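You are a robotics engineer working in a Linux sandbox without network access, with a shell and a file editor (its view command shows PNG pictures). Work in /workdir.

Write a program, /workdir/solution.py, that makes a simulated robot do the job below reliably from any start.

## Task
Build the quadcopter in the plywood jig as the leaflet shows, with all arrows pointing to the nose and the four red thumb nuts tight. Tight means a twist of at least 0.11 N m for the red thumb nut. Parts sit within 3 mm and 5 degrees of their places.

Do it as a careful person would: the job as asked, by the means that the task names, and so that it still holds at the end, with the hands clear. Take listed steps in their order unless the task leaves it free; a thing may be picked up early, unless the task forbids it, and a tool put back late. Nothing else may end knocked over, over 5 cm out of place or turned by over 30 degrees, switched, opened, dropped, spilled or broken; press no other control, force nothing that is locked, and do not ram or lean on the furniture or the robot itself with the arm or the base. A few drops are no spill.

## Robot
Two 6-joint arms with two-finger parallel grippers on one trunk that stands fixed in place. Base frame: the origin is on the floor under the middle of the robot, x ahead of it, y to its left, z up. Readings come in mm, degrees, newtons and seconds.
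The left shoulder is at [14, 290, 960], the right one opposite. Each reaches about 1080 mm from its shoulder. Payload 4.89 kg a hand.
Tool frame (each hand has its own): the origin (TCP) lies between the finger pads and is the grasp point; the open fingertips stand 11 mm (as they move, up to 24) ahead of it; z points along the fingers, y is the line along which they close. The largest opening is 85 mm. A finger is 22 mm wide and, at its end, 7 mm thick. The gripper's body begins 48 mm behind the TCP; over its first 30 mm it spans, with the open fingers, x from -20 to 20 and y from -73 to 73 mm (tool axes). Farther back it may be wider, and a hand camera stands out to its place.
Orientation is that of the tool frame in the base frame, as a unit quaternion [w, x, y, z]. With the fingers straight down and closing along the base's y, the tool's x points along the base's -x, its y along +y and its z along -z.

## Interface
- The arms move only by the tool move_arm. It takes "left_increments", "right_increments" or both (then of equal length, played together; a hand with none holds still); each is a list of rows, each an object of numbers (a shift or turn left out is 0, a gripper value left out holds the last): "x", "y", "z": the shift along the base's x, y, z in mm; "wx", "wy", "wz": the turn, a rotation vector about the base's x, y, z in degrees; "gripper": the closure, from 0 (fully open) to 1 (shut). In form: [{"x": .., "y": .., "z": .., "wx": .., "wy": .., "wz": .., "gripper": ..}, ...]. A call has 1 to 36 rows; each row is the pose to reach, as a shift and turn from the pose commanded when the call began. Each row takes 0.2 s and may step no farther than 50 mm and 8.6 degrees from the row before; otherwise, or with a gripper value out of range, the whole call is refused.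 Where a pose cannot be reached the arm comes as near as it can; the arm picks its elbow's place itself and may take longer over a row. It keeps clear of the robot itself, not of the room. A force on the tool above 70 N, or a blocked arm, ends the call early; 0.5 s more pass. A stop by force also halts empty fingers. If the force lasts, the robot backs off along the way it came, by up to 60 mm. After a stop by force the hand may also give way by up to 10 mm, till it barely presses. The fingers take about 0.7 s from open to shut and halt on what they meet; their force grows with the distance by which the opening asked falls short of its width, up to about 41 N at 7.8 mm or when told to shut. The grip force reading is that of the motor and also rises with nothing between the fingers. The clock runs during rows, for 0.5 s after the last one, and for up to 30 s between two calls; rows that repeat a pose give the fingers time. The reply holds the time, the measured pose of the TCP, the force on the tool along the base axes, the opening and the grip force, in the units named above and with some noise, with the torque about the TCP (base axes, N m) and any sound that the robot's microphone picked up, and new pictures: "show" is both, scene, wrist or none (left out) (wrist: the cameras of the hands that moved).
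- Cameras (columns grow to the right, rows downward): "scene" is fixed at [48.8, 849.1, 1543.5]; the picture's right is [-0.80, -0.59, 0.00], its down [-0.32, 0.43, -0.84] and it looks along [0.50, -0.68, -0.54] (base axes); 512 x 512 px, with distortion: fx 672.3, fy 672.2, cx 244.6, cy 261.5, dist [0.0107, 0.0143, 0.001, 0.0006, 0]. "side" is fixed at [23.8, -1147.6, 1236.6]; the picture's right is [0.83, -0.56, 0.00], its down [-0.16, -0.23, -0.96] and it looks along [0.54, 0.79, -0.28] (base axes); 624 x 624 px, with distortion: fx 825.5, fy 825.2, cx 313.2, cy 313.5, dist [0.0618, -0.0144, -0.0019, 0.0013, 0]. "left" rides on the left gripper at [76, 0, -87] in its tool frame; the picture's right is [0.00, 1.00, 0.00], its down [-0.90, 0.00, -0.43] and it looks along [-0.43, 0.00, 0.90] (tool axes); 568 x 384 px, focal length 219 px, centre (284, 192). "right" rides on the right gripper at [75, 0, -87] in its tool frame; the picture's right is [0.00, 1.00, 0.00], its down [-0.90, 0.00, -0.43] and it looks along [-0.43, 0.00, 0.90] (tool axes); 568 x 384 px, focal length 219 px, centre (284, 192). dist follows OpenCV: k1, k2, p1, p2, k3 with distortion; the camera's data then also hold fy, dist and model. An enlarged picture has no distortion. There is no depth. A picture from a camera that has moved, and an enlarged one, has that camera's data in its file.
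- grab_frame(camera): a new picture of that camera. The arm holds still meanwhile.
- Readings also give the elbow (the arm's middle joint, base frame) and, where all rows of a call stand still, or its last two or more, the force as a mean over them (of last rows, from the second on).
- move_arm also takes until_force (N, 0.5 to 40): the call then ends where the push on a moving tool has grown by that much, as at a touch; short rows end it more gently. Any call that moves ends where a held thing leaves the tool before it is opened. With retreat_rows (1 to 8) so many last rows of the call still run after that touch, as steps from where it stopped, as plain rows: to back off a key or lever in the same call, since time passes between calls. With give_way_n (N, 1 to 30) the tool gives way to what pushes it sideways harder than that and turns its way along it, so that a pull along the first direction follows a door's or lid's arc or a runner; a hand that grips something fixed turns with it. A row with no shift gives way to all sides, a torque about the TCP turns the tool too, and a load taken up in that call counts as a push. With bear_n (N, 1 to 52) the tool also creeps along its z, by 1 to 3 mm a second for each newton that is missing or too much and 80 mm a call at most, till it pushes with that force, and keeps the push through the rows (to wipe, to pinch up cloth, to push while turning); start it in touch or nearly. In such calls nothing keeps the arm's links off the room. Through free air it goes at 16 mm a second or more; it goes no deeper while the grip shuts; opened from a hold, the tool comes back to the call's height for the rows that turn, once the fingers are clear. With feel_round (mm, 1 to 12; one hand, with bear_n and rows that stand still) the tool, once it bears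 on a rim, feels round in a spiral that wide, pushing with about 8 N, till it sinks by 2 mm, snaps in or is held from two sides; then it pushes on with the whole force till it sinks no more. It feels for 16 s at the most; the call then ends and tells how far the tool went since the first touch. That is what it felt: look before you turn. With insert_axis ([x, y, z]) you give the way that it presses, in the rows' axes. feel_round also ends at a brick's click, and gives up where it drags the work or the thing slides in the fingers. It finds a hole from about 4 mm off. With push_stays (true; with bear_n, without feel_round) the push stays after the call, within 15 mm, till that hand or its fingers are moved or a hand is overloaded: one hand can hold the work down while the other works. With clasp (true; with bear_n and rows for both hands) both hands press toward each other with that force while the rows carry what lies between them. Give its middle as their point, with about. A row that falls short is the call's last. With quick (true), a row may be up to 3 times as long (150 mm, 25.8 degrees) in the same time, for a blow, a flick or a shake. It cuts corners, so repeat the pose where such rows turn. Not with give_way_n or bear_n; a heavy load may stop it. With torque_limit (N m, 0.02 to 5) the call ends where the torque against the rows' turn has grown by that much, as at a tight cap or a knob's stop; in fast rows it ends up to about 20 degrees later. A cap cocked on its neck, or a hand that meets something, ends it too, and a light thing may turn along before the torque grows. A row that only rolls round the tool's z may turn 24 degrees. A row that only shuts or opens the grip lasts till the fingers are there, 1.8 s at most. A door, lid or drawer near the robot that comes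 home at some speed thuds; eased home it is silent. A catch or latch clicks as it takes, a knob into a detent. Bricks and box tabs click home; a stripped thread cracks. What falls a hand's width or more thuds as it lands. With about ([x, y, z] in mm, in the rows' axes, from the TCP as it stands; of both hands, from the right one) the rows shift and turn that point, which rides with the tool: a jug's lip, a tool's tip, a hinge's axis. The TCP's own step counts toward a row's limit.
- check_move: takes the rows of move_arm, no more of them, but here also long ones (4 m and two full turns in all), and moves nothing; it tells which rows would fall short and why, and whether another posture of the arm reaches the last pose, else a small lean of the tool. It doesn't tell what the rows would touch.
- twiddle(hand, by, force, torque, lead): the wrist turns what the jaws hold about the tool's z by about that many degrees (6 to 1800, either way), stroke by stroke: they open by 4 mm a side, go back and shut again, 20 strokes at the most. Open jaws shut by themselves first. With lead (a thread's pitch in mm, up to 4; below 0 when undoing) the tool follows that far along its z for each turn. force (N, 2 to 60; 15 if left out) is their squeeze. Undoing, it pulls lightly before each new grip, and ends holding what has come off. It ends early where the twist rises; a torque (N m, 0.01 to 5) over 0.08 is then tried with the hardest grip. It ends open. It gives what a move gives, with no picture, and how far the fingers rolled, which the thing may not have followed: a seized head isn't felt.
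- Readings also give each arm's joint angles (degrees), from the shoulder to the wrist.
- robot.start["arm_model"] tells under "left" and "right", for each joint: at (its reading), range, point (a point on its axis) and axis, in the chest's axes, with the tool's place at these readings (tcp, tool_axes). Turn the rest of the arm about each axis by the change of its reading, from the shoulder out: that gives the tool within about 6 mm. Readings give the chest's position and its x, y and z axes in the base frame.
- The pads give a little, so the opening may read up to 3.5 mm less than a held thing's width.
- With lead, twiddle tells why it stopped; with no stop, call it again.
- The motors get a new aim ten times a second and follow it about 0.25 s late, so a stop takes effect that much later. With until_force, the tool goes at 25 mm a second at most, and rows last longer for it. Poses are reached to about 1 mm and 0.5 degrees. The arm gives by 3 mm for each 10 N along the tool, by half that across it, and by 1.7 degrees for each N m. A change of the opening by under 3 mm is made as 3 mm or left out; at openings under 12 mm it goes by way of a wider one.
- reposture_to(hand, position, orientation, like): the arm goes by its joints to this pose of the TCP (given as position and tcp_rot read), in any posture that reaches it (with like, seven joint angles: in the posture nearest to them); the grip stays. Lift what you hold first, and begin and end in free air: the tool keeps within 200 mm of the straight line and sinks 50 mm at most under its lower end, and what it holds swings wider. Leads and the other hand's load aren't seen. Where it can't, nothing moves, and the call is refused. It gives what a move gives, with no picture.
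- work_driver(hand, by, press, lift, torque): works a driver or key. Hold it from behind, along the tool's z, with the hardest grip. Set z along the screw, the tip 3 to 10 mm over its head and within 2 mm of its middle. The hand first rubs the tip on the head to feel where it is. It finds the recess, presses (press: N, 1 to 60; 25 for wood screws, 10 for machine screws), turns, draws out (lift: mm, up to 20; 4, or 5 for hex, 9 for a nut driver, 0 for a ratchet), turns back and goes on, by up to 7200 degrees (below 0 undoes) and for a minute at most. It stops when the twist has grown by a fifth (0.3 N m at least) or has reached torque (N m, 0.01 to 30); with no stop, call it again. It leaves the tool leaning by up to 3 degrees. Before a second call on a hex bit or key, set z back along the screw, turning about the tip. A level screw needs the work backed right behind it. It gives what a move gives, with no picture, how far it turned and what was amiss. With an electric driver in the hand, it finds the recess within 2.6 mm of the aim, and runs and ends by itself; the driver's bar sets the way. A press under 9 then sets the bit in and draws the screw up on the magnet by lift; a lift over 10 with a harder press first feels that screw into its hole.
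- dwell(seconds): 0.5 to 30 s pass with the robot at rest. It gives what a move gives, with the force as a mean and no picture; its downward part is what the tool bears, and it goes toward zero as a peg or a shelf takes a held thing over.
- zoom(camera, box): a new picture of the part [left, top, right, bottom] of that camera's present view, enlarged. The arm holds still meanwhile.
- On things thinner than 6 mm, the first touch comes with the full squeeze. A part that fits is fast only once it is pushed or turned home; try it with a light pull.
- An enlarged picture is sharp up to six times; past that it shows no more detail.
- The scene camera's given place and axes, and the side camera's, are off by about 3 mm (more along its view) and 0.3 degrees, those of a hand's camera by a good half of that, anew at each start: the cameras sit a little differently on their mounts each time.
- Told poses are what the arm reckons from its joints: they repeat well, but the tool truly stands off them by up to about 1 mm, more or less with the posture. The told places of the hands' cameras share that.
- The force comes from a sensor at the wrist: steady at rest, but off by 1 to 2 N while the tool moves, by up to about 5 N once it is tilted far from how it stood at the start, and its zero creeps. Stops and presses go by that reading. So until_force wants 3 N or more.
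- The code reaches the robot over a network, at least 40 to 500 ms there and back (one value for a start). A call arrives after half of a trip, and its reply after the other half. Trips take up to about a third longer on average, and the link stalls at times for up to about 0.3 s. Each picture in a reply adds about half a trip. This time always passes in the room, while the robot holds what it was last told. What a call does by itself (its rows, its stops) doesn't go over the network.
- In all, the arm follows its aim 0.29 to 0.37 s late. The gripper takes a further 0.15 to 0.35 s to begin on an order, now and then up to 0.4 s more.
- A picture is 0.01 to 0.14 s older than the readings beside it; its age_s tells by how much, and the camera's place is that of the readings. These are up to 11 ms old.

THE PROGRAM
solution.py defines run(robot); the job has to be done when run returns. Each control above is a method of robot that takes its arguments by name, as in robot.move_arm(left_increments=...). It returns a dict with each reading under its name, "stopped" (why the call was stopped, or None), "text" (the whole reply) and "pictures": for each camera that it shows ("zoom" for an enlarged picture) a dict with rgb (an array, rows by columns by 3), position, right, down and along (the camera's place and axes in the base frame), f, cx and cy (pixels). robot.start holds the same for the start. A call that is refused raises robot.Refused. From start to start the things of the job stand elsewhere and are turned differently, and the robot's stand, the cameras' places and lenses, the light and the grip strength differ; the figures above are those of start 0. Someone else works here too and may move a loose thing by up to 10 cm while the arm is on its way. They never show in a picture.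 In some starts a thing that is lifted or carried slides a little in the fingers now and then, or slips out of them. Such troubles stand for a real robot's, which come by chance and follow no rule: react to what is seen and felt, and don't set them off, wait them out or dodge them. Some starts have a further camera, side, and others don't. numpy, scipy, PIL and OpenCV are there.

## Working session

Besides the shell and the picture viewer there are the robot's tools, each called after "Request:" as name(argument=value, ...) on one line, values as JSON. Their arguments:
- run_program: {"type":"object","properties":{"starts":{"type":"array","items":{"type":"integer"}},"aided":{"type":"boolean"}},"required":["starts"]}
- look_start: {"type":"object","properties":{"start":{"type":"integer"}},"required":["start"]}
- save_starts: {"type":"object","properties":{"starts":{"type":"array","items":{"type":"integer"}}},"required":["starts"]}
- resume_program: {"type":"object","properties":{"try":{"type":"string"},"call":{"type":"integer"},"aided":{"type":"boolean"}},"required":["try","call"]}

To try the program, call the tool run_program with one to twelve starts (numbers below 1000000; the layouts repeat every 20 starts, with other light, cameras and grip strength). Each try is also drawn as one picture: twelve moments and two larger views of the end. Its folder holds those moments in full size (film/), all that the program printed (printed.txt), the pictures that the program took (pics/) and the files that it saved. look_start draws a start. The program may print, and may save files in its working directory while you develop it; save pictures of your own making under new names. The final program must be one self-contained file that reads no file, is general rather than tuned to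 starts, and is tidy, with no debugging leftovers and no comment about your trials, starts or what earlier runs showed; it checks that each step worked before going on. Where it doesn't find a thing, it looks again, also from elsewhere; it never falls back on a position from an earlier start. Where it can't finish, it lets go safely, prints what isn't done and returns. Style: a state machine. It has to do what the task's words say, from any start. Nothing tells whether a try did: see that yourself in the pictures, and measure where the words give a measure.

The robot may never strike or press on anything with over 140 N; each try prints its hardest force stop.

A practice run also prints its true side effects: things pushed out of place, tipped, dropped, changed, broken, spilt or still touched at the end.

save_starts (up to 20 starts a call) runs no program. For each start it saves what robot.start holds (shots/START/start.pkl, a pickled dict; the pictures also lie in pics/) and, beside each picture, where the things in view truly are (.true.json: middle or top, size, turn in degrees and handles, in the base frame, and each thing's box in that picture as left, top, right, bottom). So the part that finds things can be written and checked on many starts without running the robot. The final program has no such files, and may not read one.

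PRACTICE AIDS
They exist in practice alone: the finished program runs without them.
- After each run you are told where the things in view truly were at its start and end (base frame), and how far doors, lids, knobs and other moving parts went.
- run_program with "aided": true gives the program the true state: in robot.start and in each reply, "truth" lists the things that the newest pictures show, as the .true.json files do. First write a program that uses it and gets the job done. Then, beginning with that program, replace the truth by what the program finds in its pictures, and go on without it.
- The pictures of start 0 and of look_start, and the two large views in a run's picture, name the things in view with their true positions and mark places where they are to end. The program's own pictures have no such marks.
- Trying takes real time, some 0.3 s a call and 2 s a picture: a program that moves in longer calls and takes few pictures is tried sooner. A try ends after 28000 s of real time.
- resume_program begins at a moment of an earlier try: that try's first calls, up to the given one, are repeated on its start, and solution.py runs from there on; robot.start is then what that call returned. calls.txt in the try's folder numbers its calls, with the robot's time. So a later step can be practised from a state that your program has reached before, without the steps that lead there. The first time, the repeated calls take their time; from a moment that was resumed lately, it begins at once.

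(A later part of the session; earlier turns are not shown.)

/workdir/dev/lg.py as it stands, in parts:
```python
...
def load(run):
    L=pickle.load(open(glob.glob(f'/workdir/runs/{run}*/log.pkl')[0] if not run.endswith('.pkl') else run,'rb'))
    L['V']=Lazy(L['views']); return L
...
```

```bash
cd /workdir && ls src dev && wc -l src/* && grep -n "^def \|^class \|    def " solution.py
```

```text
dev:
b
b_old
cal1.npy
cal2.pkl
cal8.pkl
colours.pkl
core.py
dbg.sh
det.pkl
e1.py
e2.py
e3.py
e4.py
ed.py
epi.py
exp_collect.py
exp_drop.py
exp_recover.py
exp_torque.py
final_025.py
footer.py
geo.py
gripX.pkl
jigs.pkl
lg.py
mk.sh
mont.py
mounts.pkl
mv.py
nuts.py
pieces.py
plan.py
poses.pkl
reg.py
rewrap.py
round.pkl
show.sh
src_019
src_020
src_021
src_022
src_023
src_024
src_025
st.py
sum.sh
t1.py
t10.py
t11.py
t12.py
t13.py
t14.py
t15.py
t16.py
t17.py
t18.py
t19.py
t2.py
t20.py
t21.py
t22.py
t23.py
t24.py
t25.py
t26.py
t27.py
t28.py
t29.py
t3.py
t30.py
t31.py
t32.py
t33.py
t34.py
t35.py
t36.py
t37.py
t38.py
t39.py
t4.py
t40.py
t41.py
t42.py
t43.py
t44.py
t45.py
t46.py
t47.py
t48.py
t49.py
t5.py
t50.py
t51.py
t52.py
t53.py
t54.py
t55.py
t56.py
t57.py
t58.py
t59.py
t6.py
t60.py
t61.py
t62.py
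t63.py
t64.py
t65.py
t66.py
t67.py
t68.py
t69.py
t7.py
t70.py
t71.py
t72.py
t73.py
t74.py
t75.py
t76.py
t77.py
t78.py
t79.py
t8.py
t80.py
t81.py
t82.py
t9.py
tune.py
xlib.py

src:
10_geometry.py
20_shapes.py
30_models.py
40_vision.py
45_finding.py
47_fallen.py
50_room.py
55_planning.py
60_bench.py
70_hand.py
80_builder.py
    85 src/10_geometry.py
   132 src/20_shapes.py
   249 src/30_models.py
   138 src/40_vision.py
   191 src/45_finding.py
   170 src/47_fallen.py
   132 src/50_room.py
   153 src/55_planning.py
   303 src/60_bench.py
   144 src/70_hand.py
   488 src/80_builder.py
  2185 total
20:def shift(x=0.0, y=0.0, z=0.0):
26:def turn(x=0.0, y=0.0, z=0.0):
33:def level_pose(x, y, z, yaw):
37:def inverse(pose):
41:def apply(pose, points):
45:def place(pose):
49:def rotation_vector(pose):
53:def nudged(pose, step):
60:def difference(pose, origin):
65:def heading(pose):
69:def lean(pose):
74:def wrap(angle):
78:def unit(vectors):
83:def norm(vector):
103:def arc(x, y, radius, start=0, end=360):
108:def rectangle(x0, x1, y0, y1):
112:def rounded(x, y, radius):
118:def arrow(tail, neck, tip, shaft, head):
122:def mirrored(left_half):
127:def corners(x, y):
131:def outline(path, z, inner, outer, wall=0.0, step=1.5, slants=ALWAYS):
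152:def hole(x, y, radius, z, around, within, wall=0.0):
156:def flanks(left_path, z, inner, outer, wall=0.0):
162:def moved(edges, pose):
166:def joined(pieces):
170:def spots(xs, ys, z):
175:def ring_spots(x, radius, z):
179:def block(x0, x1, y0, y1, z0, z1):
183:def column(x, y, radius, z0, z1):
187:def drum(x, y, radius, z0, z1):
192:def corner_points(blocks):
196:def slab(colour, *bounds):
200:def rod(colour, start, end, radius, end_radius=None):
205:def hidden(eye, points, bodies):
229:def fingertip_lead(opening):
234:def gripper_blocks(opening, margin=0.0):
246:def open_gripper_edges():
289:def eared_edges(left_nose, z):
299:def eared_blocks(z):
303:def eared_lumps(z):
331:def motor_arm(colour):
447:class Seat:
450:    def __init__(self, kind, x, y, z, guide_top, yaw=0.0):
480:class View:
483:    def __init__(self, picture, mount=CAMERA, opening=None):
496:    def eye(self):
499:    def depth(self, points):
502:    def project(self, points):
506:    def rays(self, pixels):
510:    def on_level(self, pixels, z):
514:    def contains(self, pixels, margin=0):
518:    def sees(self, points, bodies=(), margin=2):
525:def sample(image, pixels):
530:def match_edges(view, edges, pose, reach, bodies):
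566:def fit_pieces(pieces, pose, spread, reaches, expected=None, axes=np.eye(3)):
592:def fit_edges(edges, pose, views, spread, reaches, bodies=(), **prior):
596:def camera_mount(pictures):
622:def ramp(values, zero, one):
626:def casts(red, blue):
631:class Colours:
634:    def __init__(self, view, bodies=()):
646:    def bench_colour(view):
656:    def __getitem__(self, name):
661:    def classify(self, name):
685:def plan_view(colours, name, xs, ys, z):
699:def match_looks(model, colours, low, high, z, cell):
720:    def pose_at(i, j):
726:def search(model, colours, low, high, z, most=1):
744:def looks_score(model, pose, colours, bodies=()):
758:def refine(kind, pose, colours):
770:def track_held(model, view, held):
781:    def fit_from(x, z, pitch, spread):
795:def measure_on_guides(model, view, seated, rise, bodies):
817:def skin_of(kind, count):
839:def painting(view, layers, margin=0):
851:class Evidence:
857:    def __init__(self, kind, shades, known):
867:    def scale(self, point):
871:    def spottiness(self, points, radius):
878:    def weigh(self, skin, rotations, hearts, blur):
897:    def overlap(self, pose):
904:def likely_places(kind, evidence, middle, reach, level, allowed, most):
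919:def attitude_score(kind, evidence, pose):
928:def find_attitude(kind, evidence, heart, level):
961:def polish(kind, pose, views, bodies):
987:def wrist_link(side, wrist, axis):
994:def posture(side, tools):
1004:def tool_pose(side, point, axis, roll):
1010:def strain(side, tools, full_roll=FULL_ROLL):
1018:def line(side, start, end, pace, turn_pace=7.0):
1036:def edge_points(blocks, step=3.0):
1047:def distances(points, blocks):
1053:class Solid:
1056:    def __init__(self, blocks):
1062:    def edges(self):
1067:def part_solid(kind):
1072:def hand_solid(narrow, wide):
1078:class Obstacle:
1081:    def __init__(self, pose, solid=None, points=None):
1087:    def gap(self, pose, solid):
1097:def crowding(pose, solid, obstacles):
1121:def grips(yaws, width, tips, x=0.0, cost=0.0, deeper=0.0):
1165:class Grasp:
1168:    def __init__(self, cost, grip, pose, opening, tilt):
1172:    def clears(self, itself):
1177:def grasps(kind):
1192:def pinches(kind):
1206:def variants(kind, pose):
1212:def efforts(kind, side, sites, choices, full_roll=FULL_ROLL):
1224:def best_site(sites, costs, grasp, obstacles, bound=np.inf):
1236:class Transfers:
1239:    def __init__(self, kind, start, obstacles, prejudice=lambda side, grasp: 0):
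1247:    def best(self, choices, goals, full_roll=FULL_ROLL):
1280:class Part:
1281:    def __init__(self, kind, pose, score=1.0):
1287:    def toppled(self):
1291:    def heart(self):
1295:    def middle(self):
1299:    def corners(self):
1303:    def body(self):
1306:    def obstacle(self):
1309:    def is_near(self, other):
1312:    def clashes(self, other):
1320:class Bench:
1323:    def __init__(self, jig):
1333:    def level(self):
1336:    def local(self, points):
1339:    def ground(self, point):
1346:    def on_bench(self, points):
1351:    def leaflet_at(self, x):
1354:    def seated(self, seats):
1358:    def fitted_bodies(self):
1361:    def obstacles(self, *but):
1368:    def empty_seats(self):
1371:    def next_seats(self):
1376:    def missing(self):
1382:    def relocate(self, measured, expected):
1387:    def measure_work(self, sights):
1400:    def measure_surroundings(self, views):
1415:    def sight(self, kinds, views):
1430:    def take_stock(self, sightings, views):
1441:    def strays(self, kind, views, point, radius, most):
1453:    def identify(self, stray, views):
1472:    def next_move(self, prejudice):
1478:    def move_one_of(self, parts, prejudice):
1495:    def blockers(self, part, seat):
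1500:    def plan_fitting(self, part, transfers, seat):
1508:    def free_places(self, part, attitudes):
1528:    def plan_putting_down(self, part, transfers):
1536:        def places(attitudes, most):
1539:        def to_a_seat(start):
1543:        def to_lie(attitudes):
1556:    def plan_stopover(transfers, choices, places, above, plan_onward):
1577:def share_in_view(tool, points):
1583:class Halted(Exception):
1587:class Dropped(Exception):
1591:class Hand:
1592:    def __init__(self, robot, side):
1600:    def note(self, reply):
1607:    def lose_track(self):
1612:    def pose(self):
1617:    def aim(self):
1623:    def play(self, poses, opening=None, **options):
1640:    def move(self, *poses, pace=40.0, opening=None):
1657:    def feel_down(self, tool, legs, force, way=UP):
1669:    def feel_round(self):
1673:    def twiddle(self, **options):
1679:    def shut_on(self, width, excess):
1685:    def open_to(self, opening):
1691:    def picture(self, box):
1696:    def view(self, box):
1699:    def look(self, points, margin=6.0):
1709:    def calibrate(self):
1733:def overlooks(target, yaw, height, least_slant=0):
1739:def overlook(side, *view):
1745:def way_up(tool):
1750:def hovering(tool):
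1755:class Builder:
1758:    def __init__(self, robot):
1769:    def run(self):
1779:    def exhausted(self, what, most):
1786:    def use(self, side):
1794:    def park(self, side):
1800:    def raised(self, tool):
1808:    def forward(self, tool):
1814:    def travel(self, goal, opening=None):
1826:    def rise(self):
1829:    def back_off(self):
1842:    def find_jig(self):
1855:    def scan(self, side, x, y, height=320):
1863:    def survey(self):
1870:    def look_for(self, kind, stations, height):
1880:    def station_over(self, part):
1884:    def search_nearby(self):
1891:    def search_again(self):
1905:    def search_fallen(self):
1923:    def sightings(self, lost):
1932:    def views_around(self, part):
1949:    def prejudice(self, side, grasp):
1953:    def blame_grasp(self, growth=1):
1958:    def choose(self):
1970:    def look_from_above(self):
1982:    def approach(self):
2006:    def grasp(self):
2021:    def measure_held(self):
2036:    def lift(self):
2042:    def recover(self):
2053:    def holding_at(self, pose, height=0.0):
2057:    def put_back(self):
2064:    def put_down(self):
2072:    def release(self):
2084:    def goal(self):
2089:    def short(self):
2093:    def look_at_work(self):
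2100:    def align(self):
2112:    def lower(self, pose, force):
2117:    def insert(self):
2135:    def tighten(self):
2153:    def check(self):
2162:    def judge(self):
2183:    def give_up(self, trouble):
2187:    def finish(self):
2192:    def report(self):
2201:def run(robot):
```

```bash
cd /workdir && sed -n 1575,2203p solution.py
```

```text
def share_in_view(tool, points):
    """How many of the points would be in the picture of a hand at this pose (0 to 1)."""
    local = apply(inverse(tool @ CAMERA), points)
    return (np.abs(FOCAL * local[:, :2]) < PICTURE_SIZE / 2 * local[:, 2:]).all(1).mean()


class Halted(Exception):
    """A move through what should be free air was cut short."""


class Dropped(Exception):
    """The held part is no longer between the fingers."""


class Hand:
    def __init__(self, robot, side):
        self.robot, self.side = robot, side
        self.mount = None
        self.offset = np.zeros(6)  # from the told pose to the one that the camera's data imply
        self.held_width = 0.0
        self.note(robot.start)
        self.lose_track()

    def note(self, reply):
        w, x, y, z = reply[f"{self.side}_tcp_rot"]
        self.told = shift(*reply[f"{self.side}_position"])
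        self.told[:3, :3] = Rotation.from_quat([x, y, z, w]).as_matrix()
        self.opening = reply[f"{self.side}_width"]
        return reply

    def lose_track(self):
        """The commanded pose is not known any more.  The readings after the next free moves will tell it."""
        self.commanded, self.free_moves = self.told, 0

    @property
    def pose(self):
        """Where the tool is."""
        return nudged(self.told, self.offset)

    @property
    def aim(self):
        """Where the tool was last sent.  The arm takes a pose only to about a millimetre."""
        return nudged(self.commanded, self.offset)

    # ------------------------------------------------------------ moving

    def play(self, poses, opening=None, **options):
        """Run one call with a row for each pose.  Gives why it was stopped, or None."""
        steps = [difference(pose, self.aim) for pose in poses]
        rows = [dict(zip(("x", "y", "z", "wx", "wy", "wz"), step.round(3).tolist())) for step in steps]
        if opening is not None:
            rows[0]["gripper"] = float(np.clip(1 - opening / WIDE_OPEN, 0, 1))
        reply = self.note(self.robot.move_arm(**{f"{self.side}_increments": rows}, **options))
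        self.commanded, stopped = nudged(self.commanded, steps[-1]), reply["stopped"]
        if self.held_width and self.opening < self.held_width - PAD_GIVE:
            self.lose_track()
            raise Dropped
        if stopped and "as was asked" in stopped:
            self.commanded[2, 3] = self.told[2, 3]
        elif stopped or "bear_n" in options or "out of reach" in reply["text"]:
            self.lose_track()
        return stopped

    def move(self, *poses, pace=40.0, opening=None):
        """Go through free air by way of these poses."""
        path = [self.aim]
        for pose in poses:
            path += line(self.side, path[-1], pose, pace) if norm(difference(pose, path[-1])) > 0.01 else []
        path = path[1:] + path[-1:]
        while path:
            count = sum(1 for _ in itertools.takewhile(
                lambda pose: norm(difference(pose, self.aim)[3:]) < 160, path[:ROWS_PER_CALL]))
            stopped = self.play(path[:count], opening)
            if stopped or norm(difference(path[count - 1], self.pose)) > 15:
                self.lose_track()
                raise Halted(stopped or "the arm fell short")
            path, opening = path[count:], None
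        self.free_moves += 1
        self.commanded = nudged(self.commanded, max(0.2, 1 / self.free_moves) * difference(self.told, self.commanded))

    def feel_down(self, tool, legs, force, way=UP):
        """Go down along a line to a tool pose until a touch.  A leg is (height over it, step size)."""
        heights = [(place(self.aim) - place(tool)) @ way] * 3
        for end, step in legs:
            if end < heights[-1]:
                heights += np.linspace(heights[-1], end, int(np.ceil((heights[-1] - end) / step)) + 1)[1:].tolist()
        path = [shift(*height * way) @ tool for height in heights]
        if norm(difference(path[0], self.aim)) > 5:
            self.move(path[0], pace=10)
        return any(self.play(path[first:first + ROWS_PER_CALL], until_force=force)
                   for first in range(0, len(path), ROWS_PER_CALL))

    def feel_round(self):
        """Bear down and circle until the held part sinks."""
        self.play([self.aim] * 3, bear_n=8, feel_round=2.5, insert_axis=[0, 0, -1])

    def twiddle(self, **options):
        reply = self.note(self.robot.twiddle(hand=self.side, **options))
        self.held_width = 0.0
        self.lose_track()
        return reply

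    def shut_on(self, width, excess):
        """Shut the fingers.  Gives whether they met something of that width, or up to `excess` wider."""
        self.play([self.aim] * 2, opening=0)
        self.held_width = width if -PAD_GIVE < self.opening - width < excess else 0.0
        return bool(self.held_width)

    def open_to(self, opening):
        self.held_width = 0.0
        self.play([self.aim] * 2, opening)

    # ------------------------------------------------------------ looking

    def picture(self, box):
        picture = self.robot.zoom(camera=self.side, box=[int(round(edge)) for edge in box])["pictures"]["zoom"]
        self.offset = difference(View(picture).tool, self.told)
        return picture

    def view(self, box):
        return View(self.picture(box), CAMERA if self.mount is None else self.mount, max(self.opening, self.held_width))

    def look(self, points, margin=6.0):
        """A view enlarged to take in these points, with a margin in mm."""
        local = apply(inverse(self.pose @ (CAMERA if self.mount is None else self.mount)), points)
        depths = np.maximum(local[:, 2:], 20)
        low = np.maximum((PICTURE_SIZE / 2 + FOCAL * (local[:, :2] - margin) / depths).min(0), 0)
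        high = np.minimum((PICTURE_SIZE / 2 + FOCAL * (local[:, :2] + margin) / depths).max(0), PICTURE_SIZE)
        size = PICTURE_SIZE * np.clip(((high - low) / PICTURE_SIZE).max(), 1 / 6, 1)
        corner = np.clip((low + high - size) / 2, 0, PICTURE_SIZE - size)
        return self.view([*corner, *(corner + size)])

    def calibrate(self):
        """Find out how the camera sits on the hand, if that is not known yet."""
        if self.mount is None and self.opening > WIDE_OPEN - 1:
            self.mount = camera_mount([self.picture(box) for box in FINGER_BOXES])


# ---------------------------------------------------------------- the state machine

PARKED = {"left": shift(400, 470, 1080) @ FINGERS_DOWN, "right": shift(380, -440, 1080) @ FINGERS_DOWN}
# Where to look for the jig, in the base frame.
JIG_STATIONS = [("left", 780, 100), ("left", 640, 300), ("right", 780, -200), ("left", 600, 0), ("right", 600, -300)]
# Where to look for parts, in the jig's frame: at first, and for what did not show from there.
SURVEY_STATIONS = [("left", 85, -220), ("left", -60, -220), ("left", -60, 0), ("left", 85, 0),
                   ("right", 85, 280), ("right", -60, 280), ("right", -230, 300)]
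OTHER_STATIONS = [("right", 10, 370), ("right", 140, 360), ("right", -150, 370), ("right", -150, 180),
                  ("right", 10, 160), ("right", 140, 140), ("left", 140, -90), ("left", 10, -110),
                  ("left", -130, -100), ("left", -130, -310), ("left", 10, -330), ("left", 140, -310)]

WELL_SEEN = 0.62
SEAT_TOLERANCE = 2.2
NUT_PERCH = 4.5  # how far above its seat a nut meets the thread
THREAD_PITCH, TIGHT_TORQUE, FINAL_TORQUE = 0.7, 0.125, 0.2


def overlooks(target, yaw, height, least_slant=0):
    """Tool poses whose camera sees a target from a height, ever less steeply."""
    return [level_pose(*target, yaw) @ turn(y=-slant) @ shift(-45, 0, height / np.cos(np.radians(slant)))
            @ FINGERS_DOWN @ shift(*-place(CAMERA)) for slant in range(least_slant, 50, 5)]


def overlook(side, *view):
    """The steepest of these poses that the arm's reach allows."""
    tools = overlooks(*view)
    return next((tool for tool in tools if strain(side, tool) < 2), tools[-1])


def way_up(tool):
    """The steepest direction that is square to the line on which the fingers close."""
    return unit(UP - tool[2, 1] * tool[:3, 1])


def hovering(tool):
    """The tool pose just over a grasp."""
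    return shift(*22 * way_up(tool)) @ tool


class Builder:
    """Each state is a method that gives the next state."""

    def __init__(self, robot):
        self.robot = robot
        self.hands = {side: Hand(robot, side) for side in SIDES}
        self.hand, self.parked = self.hands["left"], set()
        self.bench = self.part = self.seat = self.plan = None
        self.held = None  # the held part's pose in the tool frame, as last measured
        self.gripped = None  # the same when it was taken, or after it last slid
        self.tries = Counter()  # since the last part was fitted
        self.blame = Counter()  # on grasps, since a part was last brought to another place
        self.trouble = None

    def run(self):
        state = self.find_jig
        while state:
            try:
                state = state()
            except Dropped:
                state = self.recover
            except (Halted, self.robot.Refused):
                state = self.report if self.exhausted("halt", 10) else self.back_off

    def exhausted(self, what, most):
        """Count a try.  Gives whether it is one too many."""
        self.tries[what] += 1
        return self.tries[what] > most

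    # ------------------------------------------------------------ getting about

    def use(self, side):
        """Work with this hand from now on, with the other one out of the way."""
        for other in SIDES:
            if other != side:
                self.park(other)
        self.parked.discard(side)
        self.hand = self.hands[side]

    def park(self, side):
        if side not in self.parked:
            self.hand = self.hands[side]
            self.travel(PARKED[side])
            self.parked.add(side)

    def raised(self, tool):
        """The tool pose, raised as far as needed to pass over everything on the bench."""
        points = hand_solid(0, WIDE_OPEN).corners
        if self.held is not None:
            points = np.r_[points, apply(self.held, self.part.solid.corners)]
        board = self.bench.jig[2, 3] if self.bench else BOARD_LEVEL
        return shift(z=max(0, board + CARRY_HEIGHT - apply(tool, points)[:, 2].min())) @ tool

    def forward(self, tool):
        """The tool pose, drawn as far from the leaflet as needed to turn freely."""
        if not self.bench:
            return tool
        return shift(*max(0, -30 - self.bench.local(place(tool))[0]) * self.bench.jig[:3, 0]) @ tool

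    def travel(self, goal, opening=None):
        """Go up, across and down to a tool pose."""
        hand, pace = self.hand, 40 if self.held is None else 22
        start, end = self.raised(hand.aim), self.raised(goal)
        far = norm(difference(end, start)[:2]) > 120 or norm(difference(end, start)[3:]) > 20
        route = [start, self.forward(start), self.forward(end), end] if far else [start, end]
        across = [self.raised(pose) for a, b in zip(route, route[1:]) if norm(difference(a, b)) > 1
                  for pose in line(hand.side, a, b, 0.8 * pace)]
        if norm(difference(start, hand.aim)) > 3 and opening is not None:
            hand.move(start)
        hand.move(start, *across, goal, pace=pace, opening=opening)

    def rise(self):
        self.hand.move(self.raised(shift(z=10) @ self.hand.aim), pace=12)

    def back_off(self):
        """A move was cut short.  Try it once more, and then another way."""
        self.rise()
        if self.trouble or self.tries["halt"] > 6:
            return self.give_up("the arm is blocked")
        if self.held is not None:
            return self.put_back if self.tries["halt"] % 2 == 0 else self.align if self.seat else self.put_down
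        if self.plan:
            self.blame_grasp()
        return self.choose if self.bench else self.find_jig

    # ------------------------------------------------------------ finding the work

    def find_jig(self):
        for side, x, y in JIG_STATIONS:
            self.use(side)
            self.travel(overlook(side, (x, y, BOARD_LEVEL), 0, 350, 15), WIDE_OPEN)
            self.hand.calibrate()
            views = [self.hand.view(box) for box in SURVEY_BOXES]
            for match in search(JIG, list(map(Colours, views)), (x - 170, y - 300), (x + 200, y + 300), BOARD_LEVEL, 2):
                fit = fit_edges(JIG.edges, match.pose, views, (8, 8, 8, 0.05, 0.05, 4), (8, 5, 3, 2, 1, 0.6))
                if match.score > 0.55 and fit.support > 0.4 and fit.count > 100:
                    self.bench = Bench(fit.pose)
                    return self.survey
        return self.give_up("the jig was not found")

    def scan(self, side, x, y, height=320):
        """Views of the bench around a place in the jig's frame."""
        jig = self.bench.jig
        self.use(side)
        self.travel(overlook(side, apply(jig, [x, y, -BOARD_THICKNESS]), heading(jig) + 180, height), WIDE_OPEN)
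        self.hand.calibrate()
        return [self.hand.view(box) for box in SURVEY_BOXES]

    def survey(self):
        bench = self.bench
        scans = [self.scan(*station) for station in SURVEY_STATIONS]
        bench.measure_surroundings([view for views in scans for view in views])
        bench.take_stock([part for views in scans for part in bench.sight(MODELS, views)], [])
        return self.choose

    def look_for(self, kind, stations, height):
        """Take stock from one station after another.  Gives whether all parts of this kind are known well."""
        bench = self.bench
        for station in stations:
            views = self.scan(*station, height)
            bench.take_stock(bench.sight({seat.kind for seat in bench.empty_seats()}, views), views)
            if not bench.missing()[kind] and all(part.score > WELL_SEEN for part in bench.loose if part.kind == kind):
                return True
        return False

    def station_over(self, part):
        x, y, _ = np.clip(self.bench.local(part.middle), [-230, -330, 0], [140, 370, 0])
        return self.hand.side, x, y

    def search_nearby(self):
        """The part is not where it was thought to be: it may have been moved."""
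        if self.part.fallen or self.exhausted("nearby", 1):
            return self.search_fallen
        self.bench.loose.remove(self.part)
        return self.choose if self.look_for(self.part.kind, [self.station_over(self.part)], 320) else self.search_fallen

    def search_again(self):
        """No part of the present step is known, or none can be taken."""
        kind = self.bench.next_seats()[0].kind
        if self.exhausted("search", 4):
            return self.give_up(f"the {kind} " + ("was not found" if self.bench.missing()[kind] else "cannot be taken"))
        for part in self.bench.loose:
            part.score = min(part.score, 0.5) if part.kind == kind else part.score
        if self.tries["search"] == 3:
< truncated lines 325-328 >
...de), height)
        return self.choose

    def search_fallen(self):
        """Look for the part in any attitude.  A faint sighting has to be just where it was, or the best one near by."""
        bench, lost, found = self.bench, self.part, []
        bench.loose = [part for part in bench.loose
                       if part.kind != lost.kind or part.score > WELL_SEEN and not part.clashes(lost)]
        for part in self.sightings(lost) if bench.missing()[lost.kind] else ():
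            distance = norm(part.middle - lost.middle)
            if part.score > 0.5 or distance < 15:
                found = [part]
                break
            found += [part] if distance < 130 else []
        if not found:
            return self.choose
        self.part = max(found, key=lambda part: part.score)
        self.part.fallen, self.part.tight = True, lost.tight
        bench.loose.append(self.part)
        return self.judge if self.seat else self.choose

    def sightings(self, lost):
        """What may be a lost part, each seen from close by: where it was last, and then farther and farther off."""
        bench, here = self.bench, self.station_over(lost)
        stations = [here, *SURVEY_STATIONS, *OTHER_STATIONS]
        for station in sorted(stations, key=lambda station: norm(np.subtract(station[1:], here[1:]))):
            strays = bench.strays(lost.kind, self.scan(*station), apply(bench.jig, [*station[1:], 0]), 200, 6)
            strays.sort(key=lambda stray: norm(stray.middle - lost.middle) / 500 - stray.score)
            yield from filter(None, (bench.identify(stray, self.views_around(stray)) for stray in strays[:2]))

    def views_around(self, part):
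        """Close views of a part from up to three sides."""
        yaw, height = heading(self.bench.jig) + 180, 230 if part.kind in LONG_PARTS else 170
        obstacles, solid, routes = self.bench.obstacles(), hand_solid(0, WIDE_OPEN), {side: [] for side in SIDES}
        for side, aside in itertools.product(SIDES, ((0, 0.65, 0), (-0.4, 0, 0), (0, -0.65, 0))):
            tools = map(self.raised, overlooks(part.middle + height * apply(turn(z=yaw), aside), yaw, height))
            clear = (tool for tool in tools if strain(side, tool) < 3 and not crowding(tool, solid, obstacles))
            routes[side] += itertools.islice(clear, 1)
        self.use(max(SIDES, key=lambda side: (len(routes[side]), side == self.hand.side)))
        views = []
        for tool in routes[self.hand.side]:
            self.travel(tool, WIDE_OPEN)
            views.append(self.hand.look(part.corners, margin=40))
        return views

    # ------------------------------------------------------------ picking up

    def prejudice(self, side, grasp):
        """A cost for changing hands, and for a grasp that has failed."""
        return (side != self.hand.side) + self.blame[grasp.grip] + self.blame[side, grasp.tilt, grasp.opening]

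    def blame_grasp(self, growth=1):
        grasp = self.plan.grasp
        self.blame[grasp.grip] = 3 + growth * self.blame[grasp.grip]
        self.blame[self.plan.side, grasp.tilt, grasp.opening] += 2

    def choose(self):
        seats = self.bench.next_seats()
        if not seats:
            return self.finish
        if self.exhausted("choice", 16):
            return self.give_up(f"the {seats[0].kind} could not be fitted")
        move = self.bench.next_move(self.prejudice)
        if not move:
            return self.search_again
        self.part, self.seat, self.plan = move
        return self.approach

    def look_from_above(self):
        """A view of the part from a pose over the grasp that shows as much of it as may be."""
        hand, part, grasp = self.hand, self.part, self.plan.grasp
        obstacles, solid = self.bench.obstacles(), hand_solid(grasp.opening, grasp.opening)
        above = self.raised(self.plan.start @ grasp.pose)
        aside = [shift(*up * UP - way * unit(above[:3, 0] * [1, 1, 0])) @ above
                 for up in (0, 60) for way in (60, 30, 0)]
        aside = [pose for pose in aside if strain(hand.side, pose) < 6 and not crowding(pose, solid, obstacles)]
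        points = apply(part.pose, part.model.edges.points)
        self.travel(max(aside + [above], key=lambda pose: min(share_in_view(pose, points), 0.8)), grasp.opening)
        return hand.look(part.corners, margin=25)

    def approach(self):
        """Look at the part from above, then from just over the grasp.  A toppled one has just been measured."""
        self.use(self.plan.side)
        hand, part, grasp = self.hand, self.part, self.plan.grasp
        if part.toppled:
            self.travel(hovering(self.plan.start @ grasp.pose), grasp.opening)
            return self.grasp
        planned, variant, first = part.pose, inverse(part.pose) @ self.plan.start, self.look_from_above()
        score, part.pose = refine(part.kind, planned, [Colours(first)])
        if score < (0.3 if part.fallen else 0.45):
            self.blame_grasp()
            return self.search_nearby
        if norm(difference(part.pose, planned)) > 7:
            return self.choose
        self.travel(hovering(part.pose @ variant @ grasp.pose))
        second = hand.look(part.corners)
        spread = (2, 2, 3, 2, 2, 3) if part.kind in LONG_PARTS else (2, 2, 2, 0.1, 0.1, 3)
        fit = fit_edges(part.model.edges, part.pose, [first, second], spread, (2, 1.5, 1, 0.6, 0.4))
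        if fit_edges(part.model.edges, fit.pose, [second], (0.3,) * 6, (0.6, 0.4)).support < 0.4:
            self.blame_grasp()
            return self.search_fallen if self.exhausted("doubt", 1) else self.choose
        part.pose, self.plan = fit.pose, self.plan._replace(start=fit.pose @ variant)
        return self.grasp

    def grasp(self):
        hand, grasp = self.hand, self.plan.grasp
        tool = self.plan.start @ grasp.pose
        hand.feel_down(tool, [(4, 2.5), (-grasp.grip.deeper, 1.5)], 5, way_up(tool))
        if hand.pose[2, 3] - tool[2, 3] < 2:
            if hand.shut_on(grasp.width, grasp.opening - grasp.width - 3 if grasp.is_pinch else 2):
                held = inverse(hand.pose) @ self.plan.start
                centring = -place(held @ grasp.pose)[1]
                self.held = self.gripped = shift(y=centring) @ held
                return self.lift
            hand.open_to(grasp.opening)
        self.blame_grasp(growth=4)
        self.rise()
        return self.search_fallen if self.part.fallen else self.choose

    def measure_held(self):
        """Measure how the part lies in the hand.  Gives whether it is there.  A pinched one is only felt."""
        hand, model = self.hand, self.part.model
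        if self.plan.grasp.is_pinch:
            return True
        points = apply(hand.pose @ self.held, model.edges.points)
        shown = ~hidden(place(hand.pose @ CAMERA), points, [(hand.pose, gripper_blocks(hand.held_width))])
        fit, has_moved = track_held(model, hand.look(points[shown] if shown.any() else points, margin=9), self.gripped)
        if fit.support < 0.45:
            return False
        self.held = fit.pose
        if has_moved:
            self.gripped = fit.pose
        return True

    def lift(self):
        self.hand.move(shift(z=30) @ self.hand.aim, pace=8)
        if not self.measure_held():
            return self.put_back
        return self.align if self.seat else self.put_down

    def recover(self):
        """The part has slipped out: it may have gone down its guides, or it lies below the hand."""
        self.part.pose = self.hand.pose @ self.held
        self.held, self.hand.held_width = None, 0.0
        if self.trouble:
            return self.finish
        over_seat = self.seat and norm(difference(self.part.pose, self.goal())[:2]) < 5
        return self.release if over_seat else self.search_fallen

    # ------------------------------------------------------------ putting down

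    def holding_at(self, pose, height=0.0):
        """The tool pose that holds the part at a height over a pose."""
        return shift(z=height) @ pose @ inverse(self.held)

    def put_back(self):
        """Return the part to where it was taken, to take it anew."""
        self.blame_grasp()
        self.plan = self.plan._replace(goal=self.plan.start)
        self.seat = None
        return self.put_down

    def put_down(self):
        goal = self.plan.goal
        self.travel(self.raised(self.holding_at(goal)))
        self.measure_held()
        self.hand.feel_down(self.holding_at(goal), [(4, 4), (-5, 1)], force=4)
        self.part.pose = goal
        return self.release

    def release(self):
        self.held, grasp = None, self.plan.grasp
        self.hand.open_to(grasp.opening if grasp.is_pinch else min(grasp.opening, grasp.width + 9))
        self.rise()
        if self.trouble:
            return self.finish
        if self.plan.goal is not self.plan.start:
            self.blame.clear()
        return self.check if self.seat else self.search_fallen if grasp.is_pinch else self.choose

    # ------------------------------------------------------------ fitting

    def goal(self):
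        """The seat's pose as last measured, in the variant that was planned."""
        return min(variants(self.seat.kind, self.bench.plate @ self.seat.pose),
                   key=lambda pose: norm(difference(pose, self.plan.goal)))

    def short(self):
        """How far the held part is above its seat."""
        return (self.hand.pose @ self.held)[2, 3] - self.goal()[2, 3]

    def look_at_work(self):
        """A view of the assembly or the empty jig, with what the held part hides of it."""
        extent = spots((-80, 80), (60,), 0) if self.bench.fitted else spots((-125, 125), (125,), -RAIL_TOP)
        points = apply(self.bench.plate, extent)
        view = self.hand.look(points[apply(inverse(self.hand.pose), points)[:, 0] > -150])
        return view, [(view.tool @ self.held, self.part.model.blocks)]

    def align(self):
        """Measure the work from two heights over the seat, and the part in the hand."""
        rise = self.seat.rise
        self.travel(self.raised(self.holding_at(self.goal(), rise + 25)))
        if not self.measure_held():
            return self.put_back
        sights = [self.look_at_work()]
        self.bench.measure_work(sights)
        self.hand.move(self.holding_at(self.goal(), rise + 7), pace=12)
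        self.bench.measure_work(sights + [self.look_at_work()])
        return self.insert if self.measure_held() else self.put_back

    def lower(self, pose, force):
        """Lower the held part to a pose until a touch.  Gives whether it has come home."""
        self.hand.feel_down(self.holding_at(pose), [(self.seat.rise - 3, 1), (4, 3), (-6, 1)], force)
        return self.short() < (NUT_PERCH + 1.7 if self.seat.kind == "thumb nut" else SEAT_TOLERANCE)

    def insert(self):
        """Lower the part onto its guides: gently, then firmly, and in a later try feeling round for them."""
        hand, rise = self.hand, self.seat.rise
        home = self.lower(self.goal(), 5) or self.lower(self.goal(), 8)
        if not home and self.measure_held() and self.tries["insert"] and self.short() > rise / 2:
            hand.feel_round()
            felt = difference(hand.pose @ self.held, self.goal())
            home = norm(felt[:2]) < 3 and self.lower(shift(*felt[:2]) @ self.goal(), 8)
        if self.seat.kind == "thumb nut" and home:
            return self.tighten
        if home or self.short() < rise / 2 and self.seat.kind != "thumb nut":
            return self.release
        hand.move(self.holding_at(self.goal(), rise + 7), pace=5)
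        if self.exhausted("insert", 2):
            del self.tries["insert"]
            return self.put_back
        return self.align

    def tighten(self):
        """Run the nut down its stud, from a grip square to the stud, until the wrist feels the torque."""
        hand, grasp = self.hand, self.plan.grasp
        square = self.held is not None and norm(difference(self.held, inverse(grasp.pose))) < 2
        height = np.clip(self.part.pose[2, 3] - self.goal()[2, 3] if self.held is None else self.short(), 3, 6)
        self.held = None
        for call in range(5):
            if call or not square:
                hand.open_to(grasp.width + 9)
                hand.move(shift(z=max(height, 1)) @ self.goal() @ grasp.pose, pace=5)
            reply = hand.twiddle(by=1800, force=20, torque=TIGHT_TORQUE, lead=THREAD_PITCH)
            height -= THREAD_PITCH * float(reply["fingers rolled"]) / 360
            if "torque asked" in (reply["stopped"] or ""):
                hand.twiddle(by=120, force=20, torque=FINAL_TORQUE, lead=THREAD_PITCH)
                self.part.tight = True
                break
        return self.release

    def check(self):
        """Look for the part on its guides."""
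        bench, part, goal = self.bench, self.part, self.goal()
        view = self.hand.look(apply(goal, part.solid.corners), margin=30)
        bench.measure_work([(view, [(goal, part.model.blocks)])])
        fit = measure_on_guides(part.model, view, self.goal(), self.seat.rise, bench.fitted_bodies())
        part.pose = fit.pose
        return self.judge if fit.support > 0.35 else self.search_fallen

    def judge(self):
        """Count the part as fitted if it lies in its seat, and a nut if it is tight there."""
        bench, part, goal = self.bench, self.part, self.goal()
        offset = (part.corners - apply(goal, part.solid.corners)).mean(0)
        angle = min(norm(difference(pose, goal)[3:]) for pose in variants(part.kind, part.pose))
        if norm(offset[:2]) > 3 or angle > 12:
            part.tight = False
        elif part.kind == "thumb nut" and offset[2] < self.seat.rise and (offset[2] > 2.8 or not part.tight):
            if self.exhausted("tighten", 3):
                return self.give_up("a thumb nut does not go tight")
            self.use(self.plan.side)
            self.travel(self.raised(goal @ self.plan.grasp.pose))
            return self.tighten
        elif offset[2] <= 2.8:
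            bench.loose.remove(part)
            bench.fitted.append(self.seat)
            self.tries.clear()
        return self.choose

    # ------------------------------------------------------------ ending

    def give_up(self, trouble):
        self.trouble = self.trouble or trouble
        return self.finish if self.held is None else self.put_back

    def finish(self):
        for side in (self.hand.side, *SIDES):
            self.park(side)
        return self.report

    def report(self):
        left = Counter(seat.kind for seat in (self.bench.empty_seats() if self.bench else SEATS))
        if left:
            print(f"Stopped because {self.trouble or 'the arm is blocked'}.  Not fitted:",
                  ", ".join(f"{count} x {kind}" for kind, count in left.items()))
        else:
            print("The quadcopter is built and its four thumb nuts are tight.")


def run(robot):
    Builder(robot).run()
```

```bash
cd /workdir && cat dev/mk.sh && cat dev/footer.py && ls runs/026_start119/pics | head -30 && ls runs/026_start119/pics | wc -l && cat runs/026_start119/pics/$(ls runs/026_start119/pics | grep json | sed -n 20p)
```

```text
#!/bin/bash
# usage: mk.sh [stop] [resume-log resume-call]   |   mk.sh final
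cd /workdir
python - "$@" <<'P'
import sys,glob
src="\n\n\n".join(open(f).read().strip("\n") for f in sorted(glob.glob('src/*.py')))+"\n"
a=sys.argv[1:]
if a[:1]!=['final']:
    src+=f"\n_STOP={a[0] if a else 99}\n_RESUME={(a[1],int(a[2])) if len(a)>2 else None}\n"
    src+="_STATE_NAMES='find_jig survey search_again search_nearby search_fallen judge choose approach grasp lift align insert tighten release put_down put_back check finish recover back_off give_up'\n"+open('dev/footer.py').read()+''.join(open(f'dev/exp_{e}.py').read() for e in __import__('os').environ.get('EXP','').split())
compile(src,'solution.py','exec'); open('solution.py','w').write(src); print(len(src.split('\n')),'lines')
P

# ================= development only =================
import pickle as _pk, sys as _sys, time as _time, traceback as _tb, re as _re, resource as _res
np.set_printoptions(precision=2, suppress=True, linewidth=200)
_LOG = dict(views=[], fits=[], truth=[], states=[])
_CUR = dict(b=None, t=0, n=0, state='', start=None)
_F = []
def _p(*a):
    if not _F: _F.append(open('debug.txt', 'w'))
    print(f"[{_CUR['n']:3d} {_CUR['t']:4.0f}]", *a, file=_F[0], flush=True)
class _Robot:
    def __init__(s, r): s._r = r; s.start = r.start; s.Refused = r.Refused
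    def __getattr__(s, name):
        f = getattr(s._r, name)
        def call(**kw):
            try: rep = f(**kw)
            except s.Refused as e: _p('REFUSED', name, str(e)[:300]); raise
            _CUR['n'] += 1; _CUR['t'] = rep.get('t', _CUR['t']); _CUR['rep'] = rep
            if 'truth' in rep: _LOG['truth'].append((_CUR['n'], rep['truth']))
            h = _CUR['b'].hand.side; opts = {k: v for k, v in kw.items() if 'increments' not in k}
            txt = rep['text']
            if name == 'twiddle' or (name == 'move_arm' and (opts or rep['stopped'])) or name == 'dwell':
                _p('   ', name, opts, 'pos', rep[h + '_position'], 'F', rep[h + '_force'], 'T', rep[h + '_ft_torque'], 'w', rep[h + '_width'], '|', (rep['stopped'] or '')[:(18 if 'as was asked' in (rep['stopped'] or '') else 300)], len(kw.get(h + '_increments', [])))
            lines = [l for l in txt.split('\n') if not l.startswith(('t:', 'left_', 'right_', 'chest', 'left joints', 'right joints')) and l != rep['stopped']]
            if name != 'zoom' and lines: _p('      text', ' / '.join(lines)[:400])
            if name == 'twiddle' and 'fingers rolled' not in rep:
                _p('NOKEY', list(rep)); rep['fingers rolled'] = float(_re.search(r'rolled: (-?[\d.]+)', txt).group(1))
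            return rep
        return call
_view = Hand.view
def _hview(self, box):
    v = _view(self, box); v.n = len(_LOG['views'])
    _LOG['views'].append(dict(jpg=cv2.imencode('.png', v.rgb)[1], camera=v.camera, tool=v.tool, focal=v.focal, centre=v.centre, fingers=v.fingers, call=_CUR['n'], state=_CUR['state'], side=self.side))
    return v
Hand.view = _hview
def _note(who, pieces, start, f, spread=None, kw={}, extra=''):
    d = difference(f.pose, start)
    _p(f"    fit#{len(_LOG['fits'])} {who} v{sorted({getattr(v, 'n', -1) for v, _, _ in pieces})} sup {f.support:.2f} n {f.count} d", d, 'at', place(f.pose), extra)
    _LOG['fits'].append(dict(who=who, pieces=[(getattr(v, 'n', -1), tuple(e), b) for v, e, b in pieces], start=start, pose=f.pose, spread=spread, kw=kw, kind=getattr(_CUR['b'].part, 'kind', None)))
_fit = fit_pieces
def fit_pieces(pieces, pose, spread, reaches, *a, **k):
    f = _fit(pieces, pose, spread, reaches, *a, **k)
    fr = _sys._getframe(1); names = []
    while fr and len(names) < 5: names.append(fr.f_code.co_name); fr = fr.f_back
    who = next(n for n in names if n not in ('fit_edges', '<genexpr>', '<listcomp>'))
    if who in ('approach', 'measure_work', 'find_jig'): _note(who, pieces, pose, f, spread, k)
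    return f
_track = track_held
def track_held(model, view, held):
    f, mv = _track(model, view, held); p = shift(*apply(inverse(held), [0, 0, 15]))
    _note('measure_held', [(view, model.edges, ())], view.tool @ held, f._replace(pose=view.tool @ f.pose), extra=f'MOVED {difference(f.pose @ p, held @ p)[[0, 2, 4]]}' if mv else '')
    return f, mv
_guides = measure_on_guides
def measure_on_guides(model, view, seated, rise, bodies):
    f = _guides(model, view, seated, rise, bodies); _note('check', [(view, model.edges, bodies)], seated, f); return f
_refine = refine
def refine(kind, pose, colours):
    m = _refine(kind, pose, colours)
    if _CUR['state'] == 'approach': _note('refine', [(colours[0].view, MODELS[kind].edges, ())], pose, Fit(m.pose, m.score, 0))
    return m
_stock = Bench.take_stock
def _st(self, sightings, views):
    _stock(self, sightings, views)
    _p('    stock: missing', dict(self.missing()), 'weak', [(p.kind, round(p.score, 2), self.local(p.middle).round().tolist()) for p in self.loose if p.score < .62], 'v', [v.n for v in views])
Bench.take_stock = _st
_NAMES = {'orange arm': 'orange motor arm', 'blue arm': 'blue motor arm', 'spacer': 'frame spacer', 'thumb nut': 'red thumb nut'}
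_CENTRE={'stud plate':(0,0,24.5),'orange arm':(90.8,0,14.6),'blue arm':(90.8,0,14.6),'speed controller':(-5.3,0,5.3),'flight controller':(0,0,4.5),'video transmitter':(-17.5,0,15.6),'camera pod':(5.5,0,12.3),'spacer':(0,0,15),'battery deck':(0,0,2.5),'thumb nut':(0,0,6)}
def _vs(p):
    c = apply(p.pose, _CENTRE[p.kind]); T = [t for t in _CUR['rep'].get('truth', []) if t['name'] == _NAMES.get(p.kind, p.kind)]
    s = f"{p.score:.2f} at {_CUR['b'].bench.local(c).round()} lean {lean(p.pose):.0f}"
    if T:
        t = min(T, key=lambda t: norm(np.array(t['centre']) - c)); s += f" err {(c - t['centre']).round(1)} true tilt {t['tilt']}"
    return s
_strays = Bench.strays
def _str(self, kind, views, point, radius, most):
    t = _time.process_time(); r = _strays(self, kind, views, point, radius, most)
    _p('    strays', kind, 'v', [v.n for v in views], f'{_time.process_time() - t:.0f}s', ' | '.join(map(_vs, r[:3])))
    _LOG.setdefault('strays', []).append(dict(call=_CUR['n'], kind=kind, views=[v.n for v in views], point=point, radius=radius, found=[(p.score, p.pose) for p in r], state=_state(_CUR['b'])))
    return r
Bench.strays = _str
_identify = Bench.identify
def _idf(self, stray, views):
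    r = _identify(self, stray, views); _p('    identify', r and _vs(r)); return r
Bench.identify = _idf
_attitude_score = attitude_score
def attitude_score(kind, evidence, pose):
    r = _attitude_score(kind, evidence, pose)
    if _CUR['state'] == 'approach': _p('    attitude', round(r, 2), 'v', evidence[0].view.n)
    return r
def _state(self):
    b = self.bench
    return dict(call=_CUR['n'], jig=b.jig, plate=b.plate, leaflet=b.leaflet, trays=b.trays, loose=[(p.kind, p.pose, p.score) for p in b.loose], fallen=[p.fallen for p in b.loose],
                 fitted=[SEATS.index(s) for s in b.fitted], mounts={h: v.mount for h, v in self.hands.items()}, side=self.hand.side, parked=set(self.parked))
_shut = Hand.shut_on
def _so(self, *a):
    r = _shut(self, *a); _p('    shut', self.opening, 'for', a[0]); return r
Hand.shut_on = _so
_short = Builder.short
def _sh(self):
    if _CUR.get('short') != _CUR['n']: _p('    SHORT', self.part.kind, difference(self.hand.pose @ self.held, self.goal()), 'rise', round(self.seat.rise, 1))
    _CUR['short'] = _CUR['n']; return _short(self)
Builder.short = _sh
def _wrap(name):
    f = getattr(Builder, name)
    def g(self, *a):
        _CUR['state'] = name
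        if name == 'choose':
            b = self.bench
            _LOG['states'].append(_state(self))
            if len(b.fitted) >= _STOP: return self.finish
        elif name == 'approach':
            q = self.plan; _p('==', self.part.kind, 'to', place(self.seat.pose) if self.seat else f'spot {self.bench.local(place(q.goal)).round()}', q.side, 'tilt', q.grasp.tilt, 'open', q.grasp.opening, f'cost {q.cost:.1f} score {self.part.score:.2f}', self.bench.local(self.part.middle).round(), *([q.grasp.grip, f'lean {lean(q.start):.0f}>{lean(q.goal):.0f} tool {180 - lean(q.start @ q.grasp.pose):.0f}>{180 - lean(q.goal @ q.grasp.pose):.0f}'] if self.part.fallen else []))
        else: _p(name, *a)
        if name == 'approach': _LOG.setdefault('plans', []).append(dict(call=_CUR['n'], kind=self.part.kind, start=q.start, goal=q.goal, grasp=q.grasp.pose, opening=q.grasp.opening, side=q.side))
        r = f(self, *a)
        if name == 'grasp': _p('    width', self.hand.opening)
        return r
    g.__name__ = name
    setattr(Builder, name, g)
def run(robot):
    for n in _STATE_NAMES.split():
        if hasattr(Builder, n): _wrap(n)
    b = _CUR['b'] = Builder(_Robot(robot)); t0 = _time.time()
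    m = _re.search(r'start(\d+)', __import__('os').getcwd()); _CUR['start'] = int(m.group(1)) if m else None; _p('START', _CUR['start'], __import__('os').getcwd())
    try:
        if _RESUME:
            st = [s for s in _pk.load(open(_RESUME[0], 'rb'))['states'] if s['call'] == _RESUME[1]][-1]
            B = b.bench = Bench(st['jig']); B.plate, B.leaflet, B.trays = st['plate'], st['leaflet'], st['trays']
            B.loose = [Part(*x) for x in st['loose']]; B.fitted = [SEATS[i] for i in st['fitted']]
            for h in b.hands: b.hands[h].mount = st['mounts'][h]
            b.hand = b.hands[st['side']]; b.parked = st['parked']; b.find_jig = b.choose; _CUR['n'] = _RESUME[1]
        b.run()
    except Exception: print(_tb.format_exc()[-600:]); _p(_tb.format_exc())
    _pk.dump(_LOG, open('log.pkl', 'wb'))
    _p('END fitted', len(b.bench.fitted) if b.bench else None, 'real', round(_time.time() - t0), 'cpu', round(_time.process_time()), 'MB', _res.getrusage(0).ru_maxrss // 1024)
000_left.json
000_left.png
000_right.json
000_right.png
000_scene.json
000_scene.png
000_side.json
000_side.png
004_zoom.json
004_zoom.png
005_zoom.json
005_zoom.png
006_zoom.json
006_zoom.png
007_zoom.json
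007_zoom.png
009_zoom.json
009_zoom.png
010_zoom.json
010_zoom.png
013_zoom.json
013_zoom.png
014_zoom.json
014_zoom.png
016_zoom.json
016_zoom.png
017_zoom.json
017_zoom.png
020_zoom.json
020_zoom.png
408
{"position": [703.2, -201.6, 1060.0], "right": [0.001, 1.0, -0.0], "down": [0.9009, -0.0009, 0.4341], "along": [0.4341, -0.0004, -0.9009], "f": 438.7, "cx": 80.0, "cy": 344.0, "age_s": 0.037}
```

```bash
cd /workdir && grep -n "SURVEY_BOXES =" -A3 solution.py && cat > dev/epis.py <<'E'
import json,glob,sys,os,re
import numpy as np
for d in sorted(glob.glob('runs/02[56]_start*')):
    calls=[l.split() for l in open(d+'/calls.txt') if l.strip()]
    n=len(calls)
    zs=sorted(glob.glob(d+'/pics/*_zoom.json'))
    zc=[int(c[0]) for c in calls if c[3]=='zoom']
    assert len(zs)==len(zc),(len(zs),len(zc))
    sv=[]
    for f,c in zip(zs,zc):
        j=json.load(open(f))
        if abs(j['f']-438)<4 and (round(j['cx']),round(j['cy'])) in KEYS if False else abs(j['f']-438.7)<3:
            sv.append((c,os.path.basename(f)[:3],j['position'],j['cx'],j['cy']))
    late=[s for s in sv if s[0]>36]
    tw=[int(c[0]) for c in calls if c[3]=='twiddle']
    print(d,n,'T',calls[-1][1],'late survey',[(s[0],s[1],round(s[3]),round(s[4])) for s in late][:14],'twiddles',len(tw))
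E
python dev/epis.py
```

```text
1573:SURVEY_BOXES = ([40, 20, 324, 212], [244, 20, 528, 212])
1574-PAD_GIVE = 4.5  # the opening may read this much less than a held part's width
1575-
1576-
runs/025_start100 384 T 1385.2 late survey [(135, '163', 287, 290)] twiddles 12
runs/025_start101 495 T 1734.1 late survey [(93, '114', 488, 344), (94, '116', 80, 344), (311, '354', 286, 288), (406, '458', 488, 344), (407, '459', 80, 344), (425, '478', 488, 344), (426, '479', 80, 344), (442, '496', 488, 344), (443, '497', 80, 344), (460, '515', 488, 344), (461, '516', 80, 344)] twiddles 15
runs/025_start102 405 T 1571.6 late survey [(189, '224', 488, 344), (190, '225', 80, 344)] twiddles 15
runs/025_start103 406 T 1391.2 late survey [] twiddles 14
runs/025_start104 387 T 1382.4 late survey [(231, '267', 289, 162)] twiddles 12
runs/025_start105 420 T 1342.7 late survey [(190, '221', 488, 344), (191, '222', 80, 344), (207, '239', 488, 344), (208, '240', 80, 344), (245, '280', 277, 167)] twiddles 12
runs/025_start106 402 T 1310.8 late survey [(57, '069', 488, 344), (58, '070', 80, 344), (228, '263', 277, 174)] twiddles 12
runs/025_start107 452 T 1504.0 late survey [] twiddles 16
runs/025_start108 461 T 1471.5 late survey [(139, '167', 488, 344), (140, '168', 80, 344), (142, '170', 488, 344), (143, '171', 80, 344), (145, '173', 488, 344), (146, '174', 80, 344), (158, '188', 281, 292), (233, '270', 274, 161), (248, '286', 488, 344), (249, '287', 80, 344), (268, '307', 289, 159), (363, '408', 488, 344), (364, '409', 80, 344), (381, '428', 488, 344)] twiddles 12
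runs/025_start109 420 T 1416.3 late survey [] twiddles 13
runs/026_start110 389 T 1315.7 late survey [(209, '242', 272, 160), (227, '262', 282, 161)] twiddles 13
runs/026_start111 408 T 1401.9 late survey [(167, '198', 291, 247), (297, '338', 278, 292)] twiddles 14
runs/026_start112 402 T 1387.7 late survey [(189, '221', 288, 386), (210, '244', 278, 157)] twiddles 13
runs/026_start113 431 T 1419.8 late survey [(156, '183', 488, 344), (157, '184', 80, 344), (402, '450', 488, 344), (403, '451', 80, 344)] twiddles 13
runs/026_start114 388 T 1342.3 late survey [] twiddles 13
runs/026_start115 385 T 1355.1 late survey [(211, '244', 278, 166)] twiddles 12
runs/026_start116 396 T 1395.0 late survey [(134, '160', 288, 290), (211, '245', 276, 158), (229, '265', 287, 161), (345, '391', 488, 344), (346, '392', 80, 344)] twiddles 12
runs/026_start117 467 T 1626.9 late survey [(136, '163', 284, 290), (191, '223', 290, 386), (284, '324', 488, 344), (285, '325', 80, 344), (320, '362', 488, 344), (321, '363', 80, 344), (338, '381', 488, 344), (339, '382', 80, 344), (356, '401', 488, 344), (357, '402', 80, 344)] twiddles 14
runs/026_start118 474 T 1602.6 late survey [(42, '052', 488, 344), (43, '053', 80, 344), (135, '163', 488, 344), (136, '164', 80, 344), (318, '361', 488, 344), (319, '362', 80, 344), (338, '383', 488, 344), (339, '384', 80, 344), (445, '498', 488, 344), (446, '499', 80, 344)] twiddles 13
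runs/026_start119 513 T 1770.3 late survey [(156, '184', 291, 240), (225, '260', 292, 162), (243, '279', 280, 161), (408, '459', 488, 344), (409, '460', 80, 344), (426, '478', 488, 344), (427, '479', 80, 344), (443, '496', 488, 344), (444, '497', 80, 344), (461, '514', 488, 344), (462, '515', 80, 344), (478, '532', 488, 344), (479, '533', 80, 344)] twiddles 15
```

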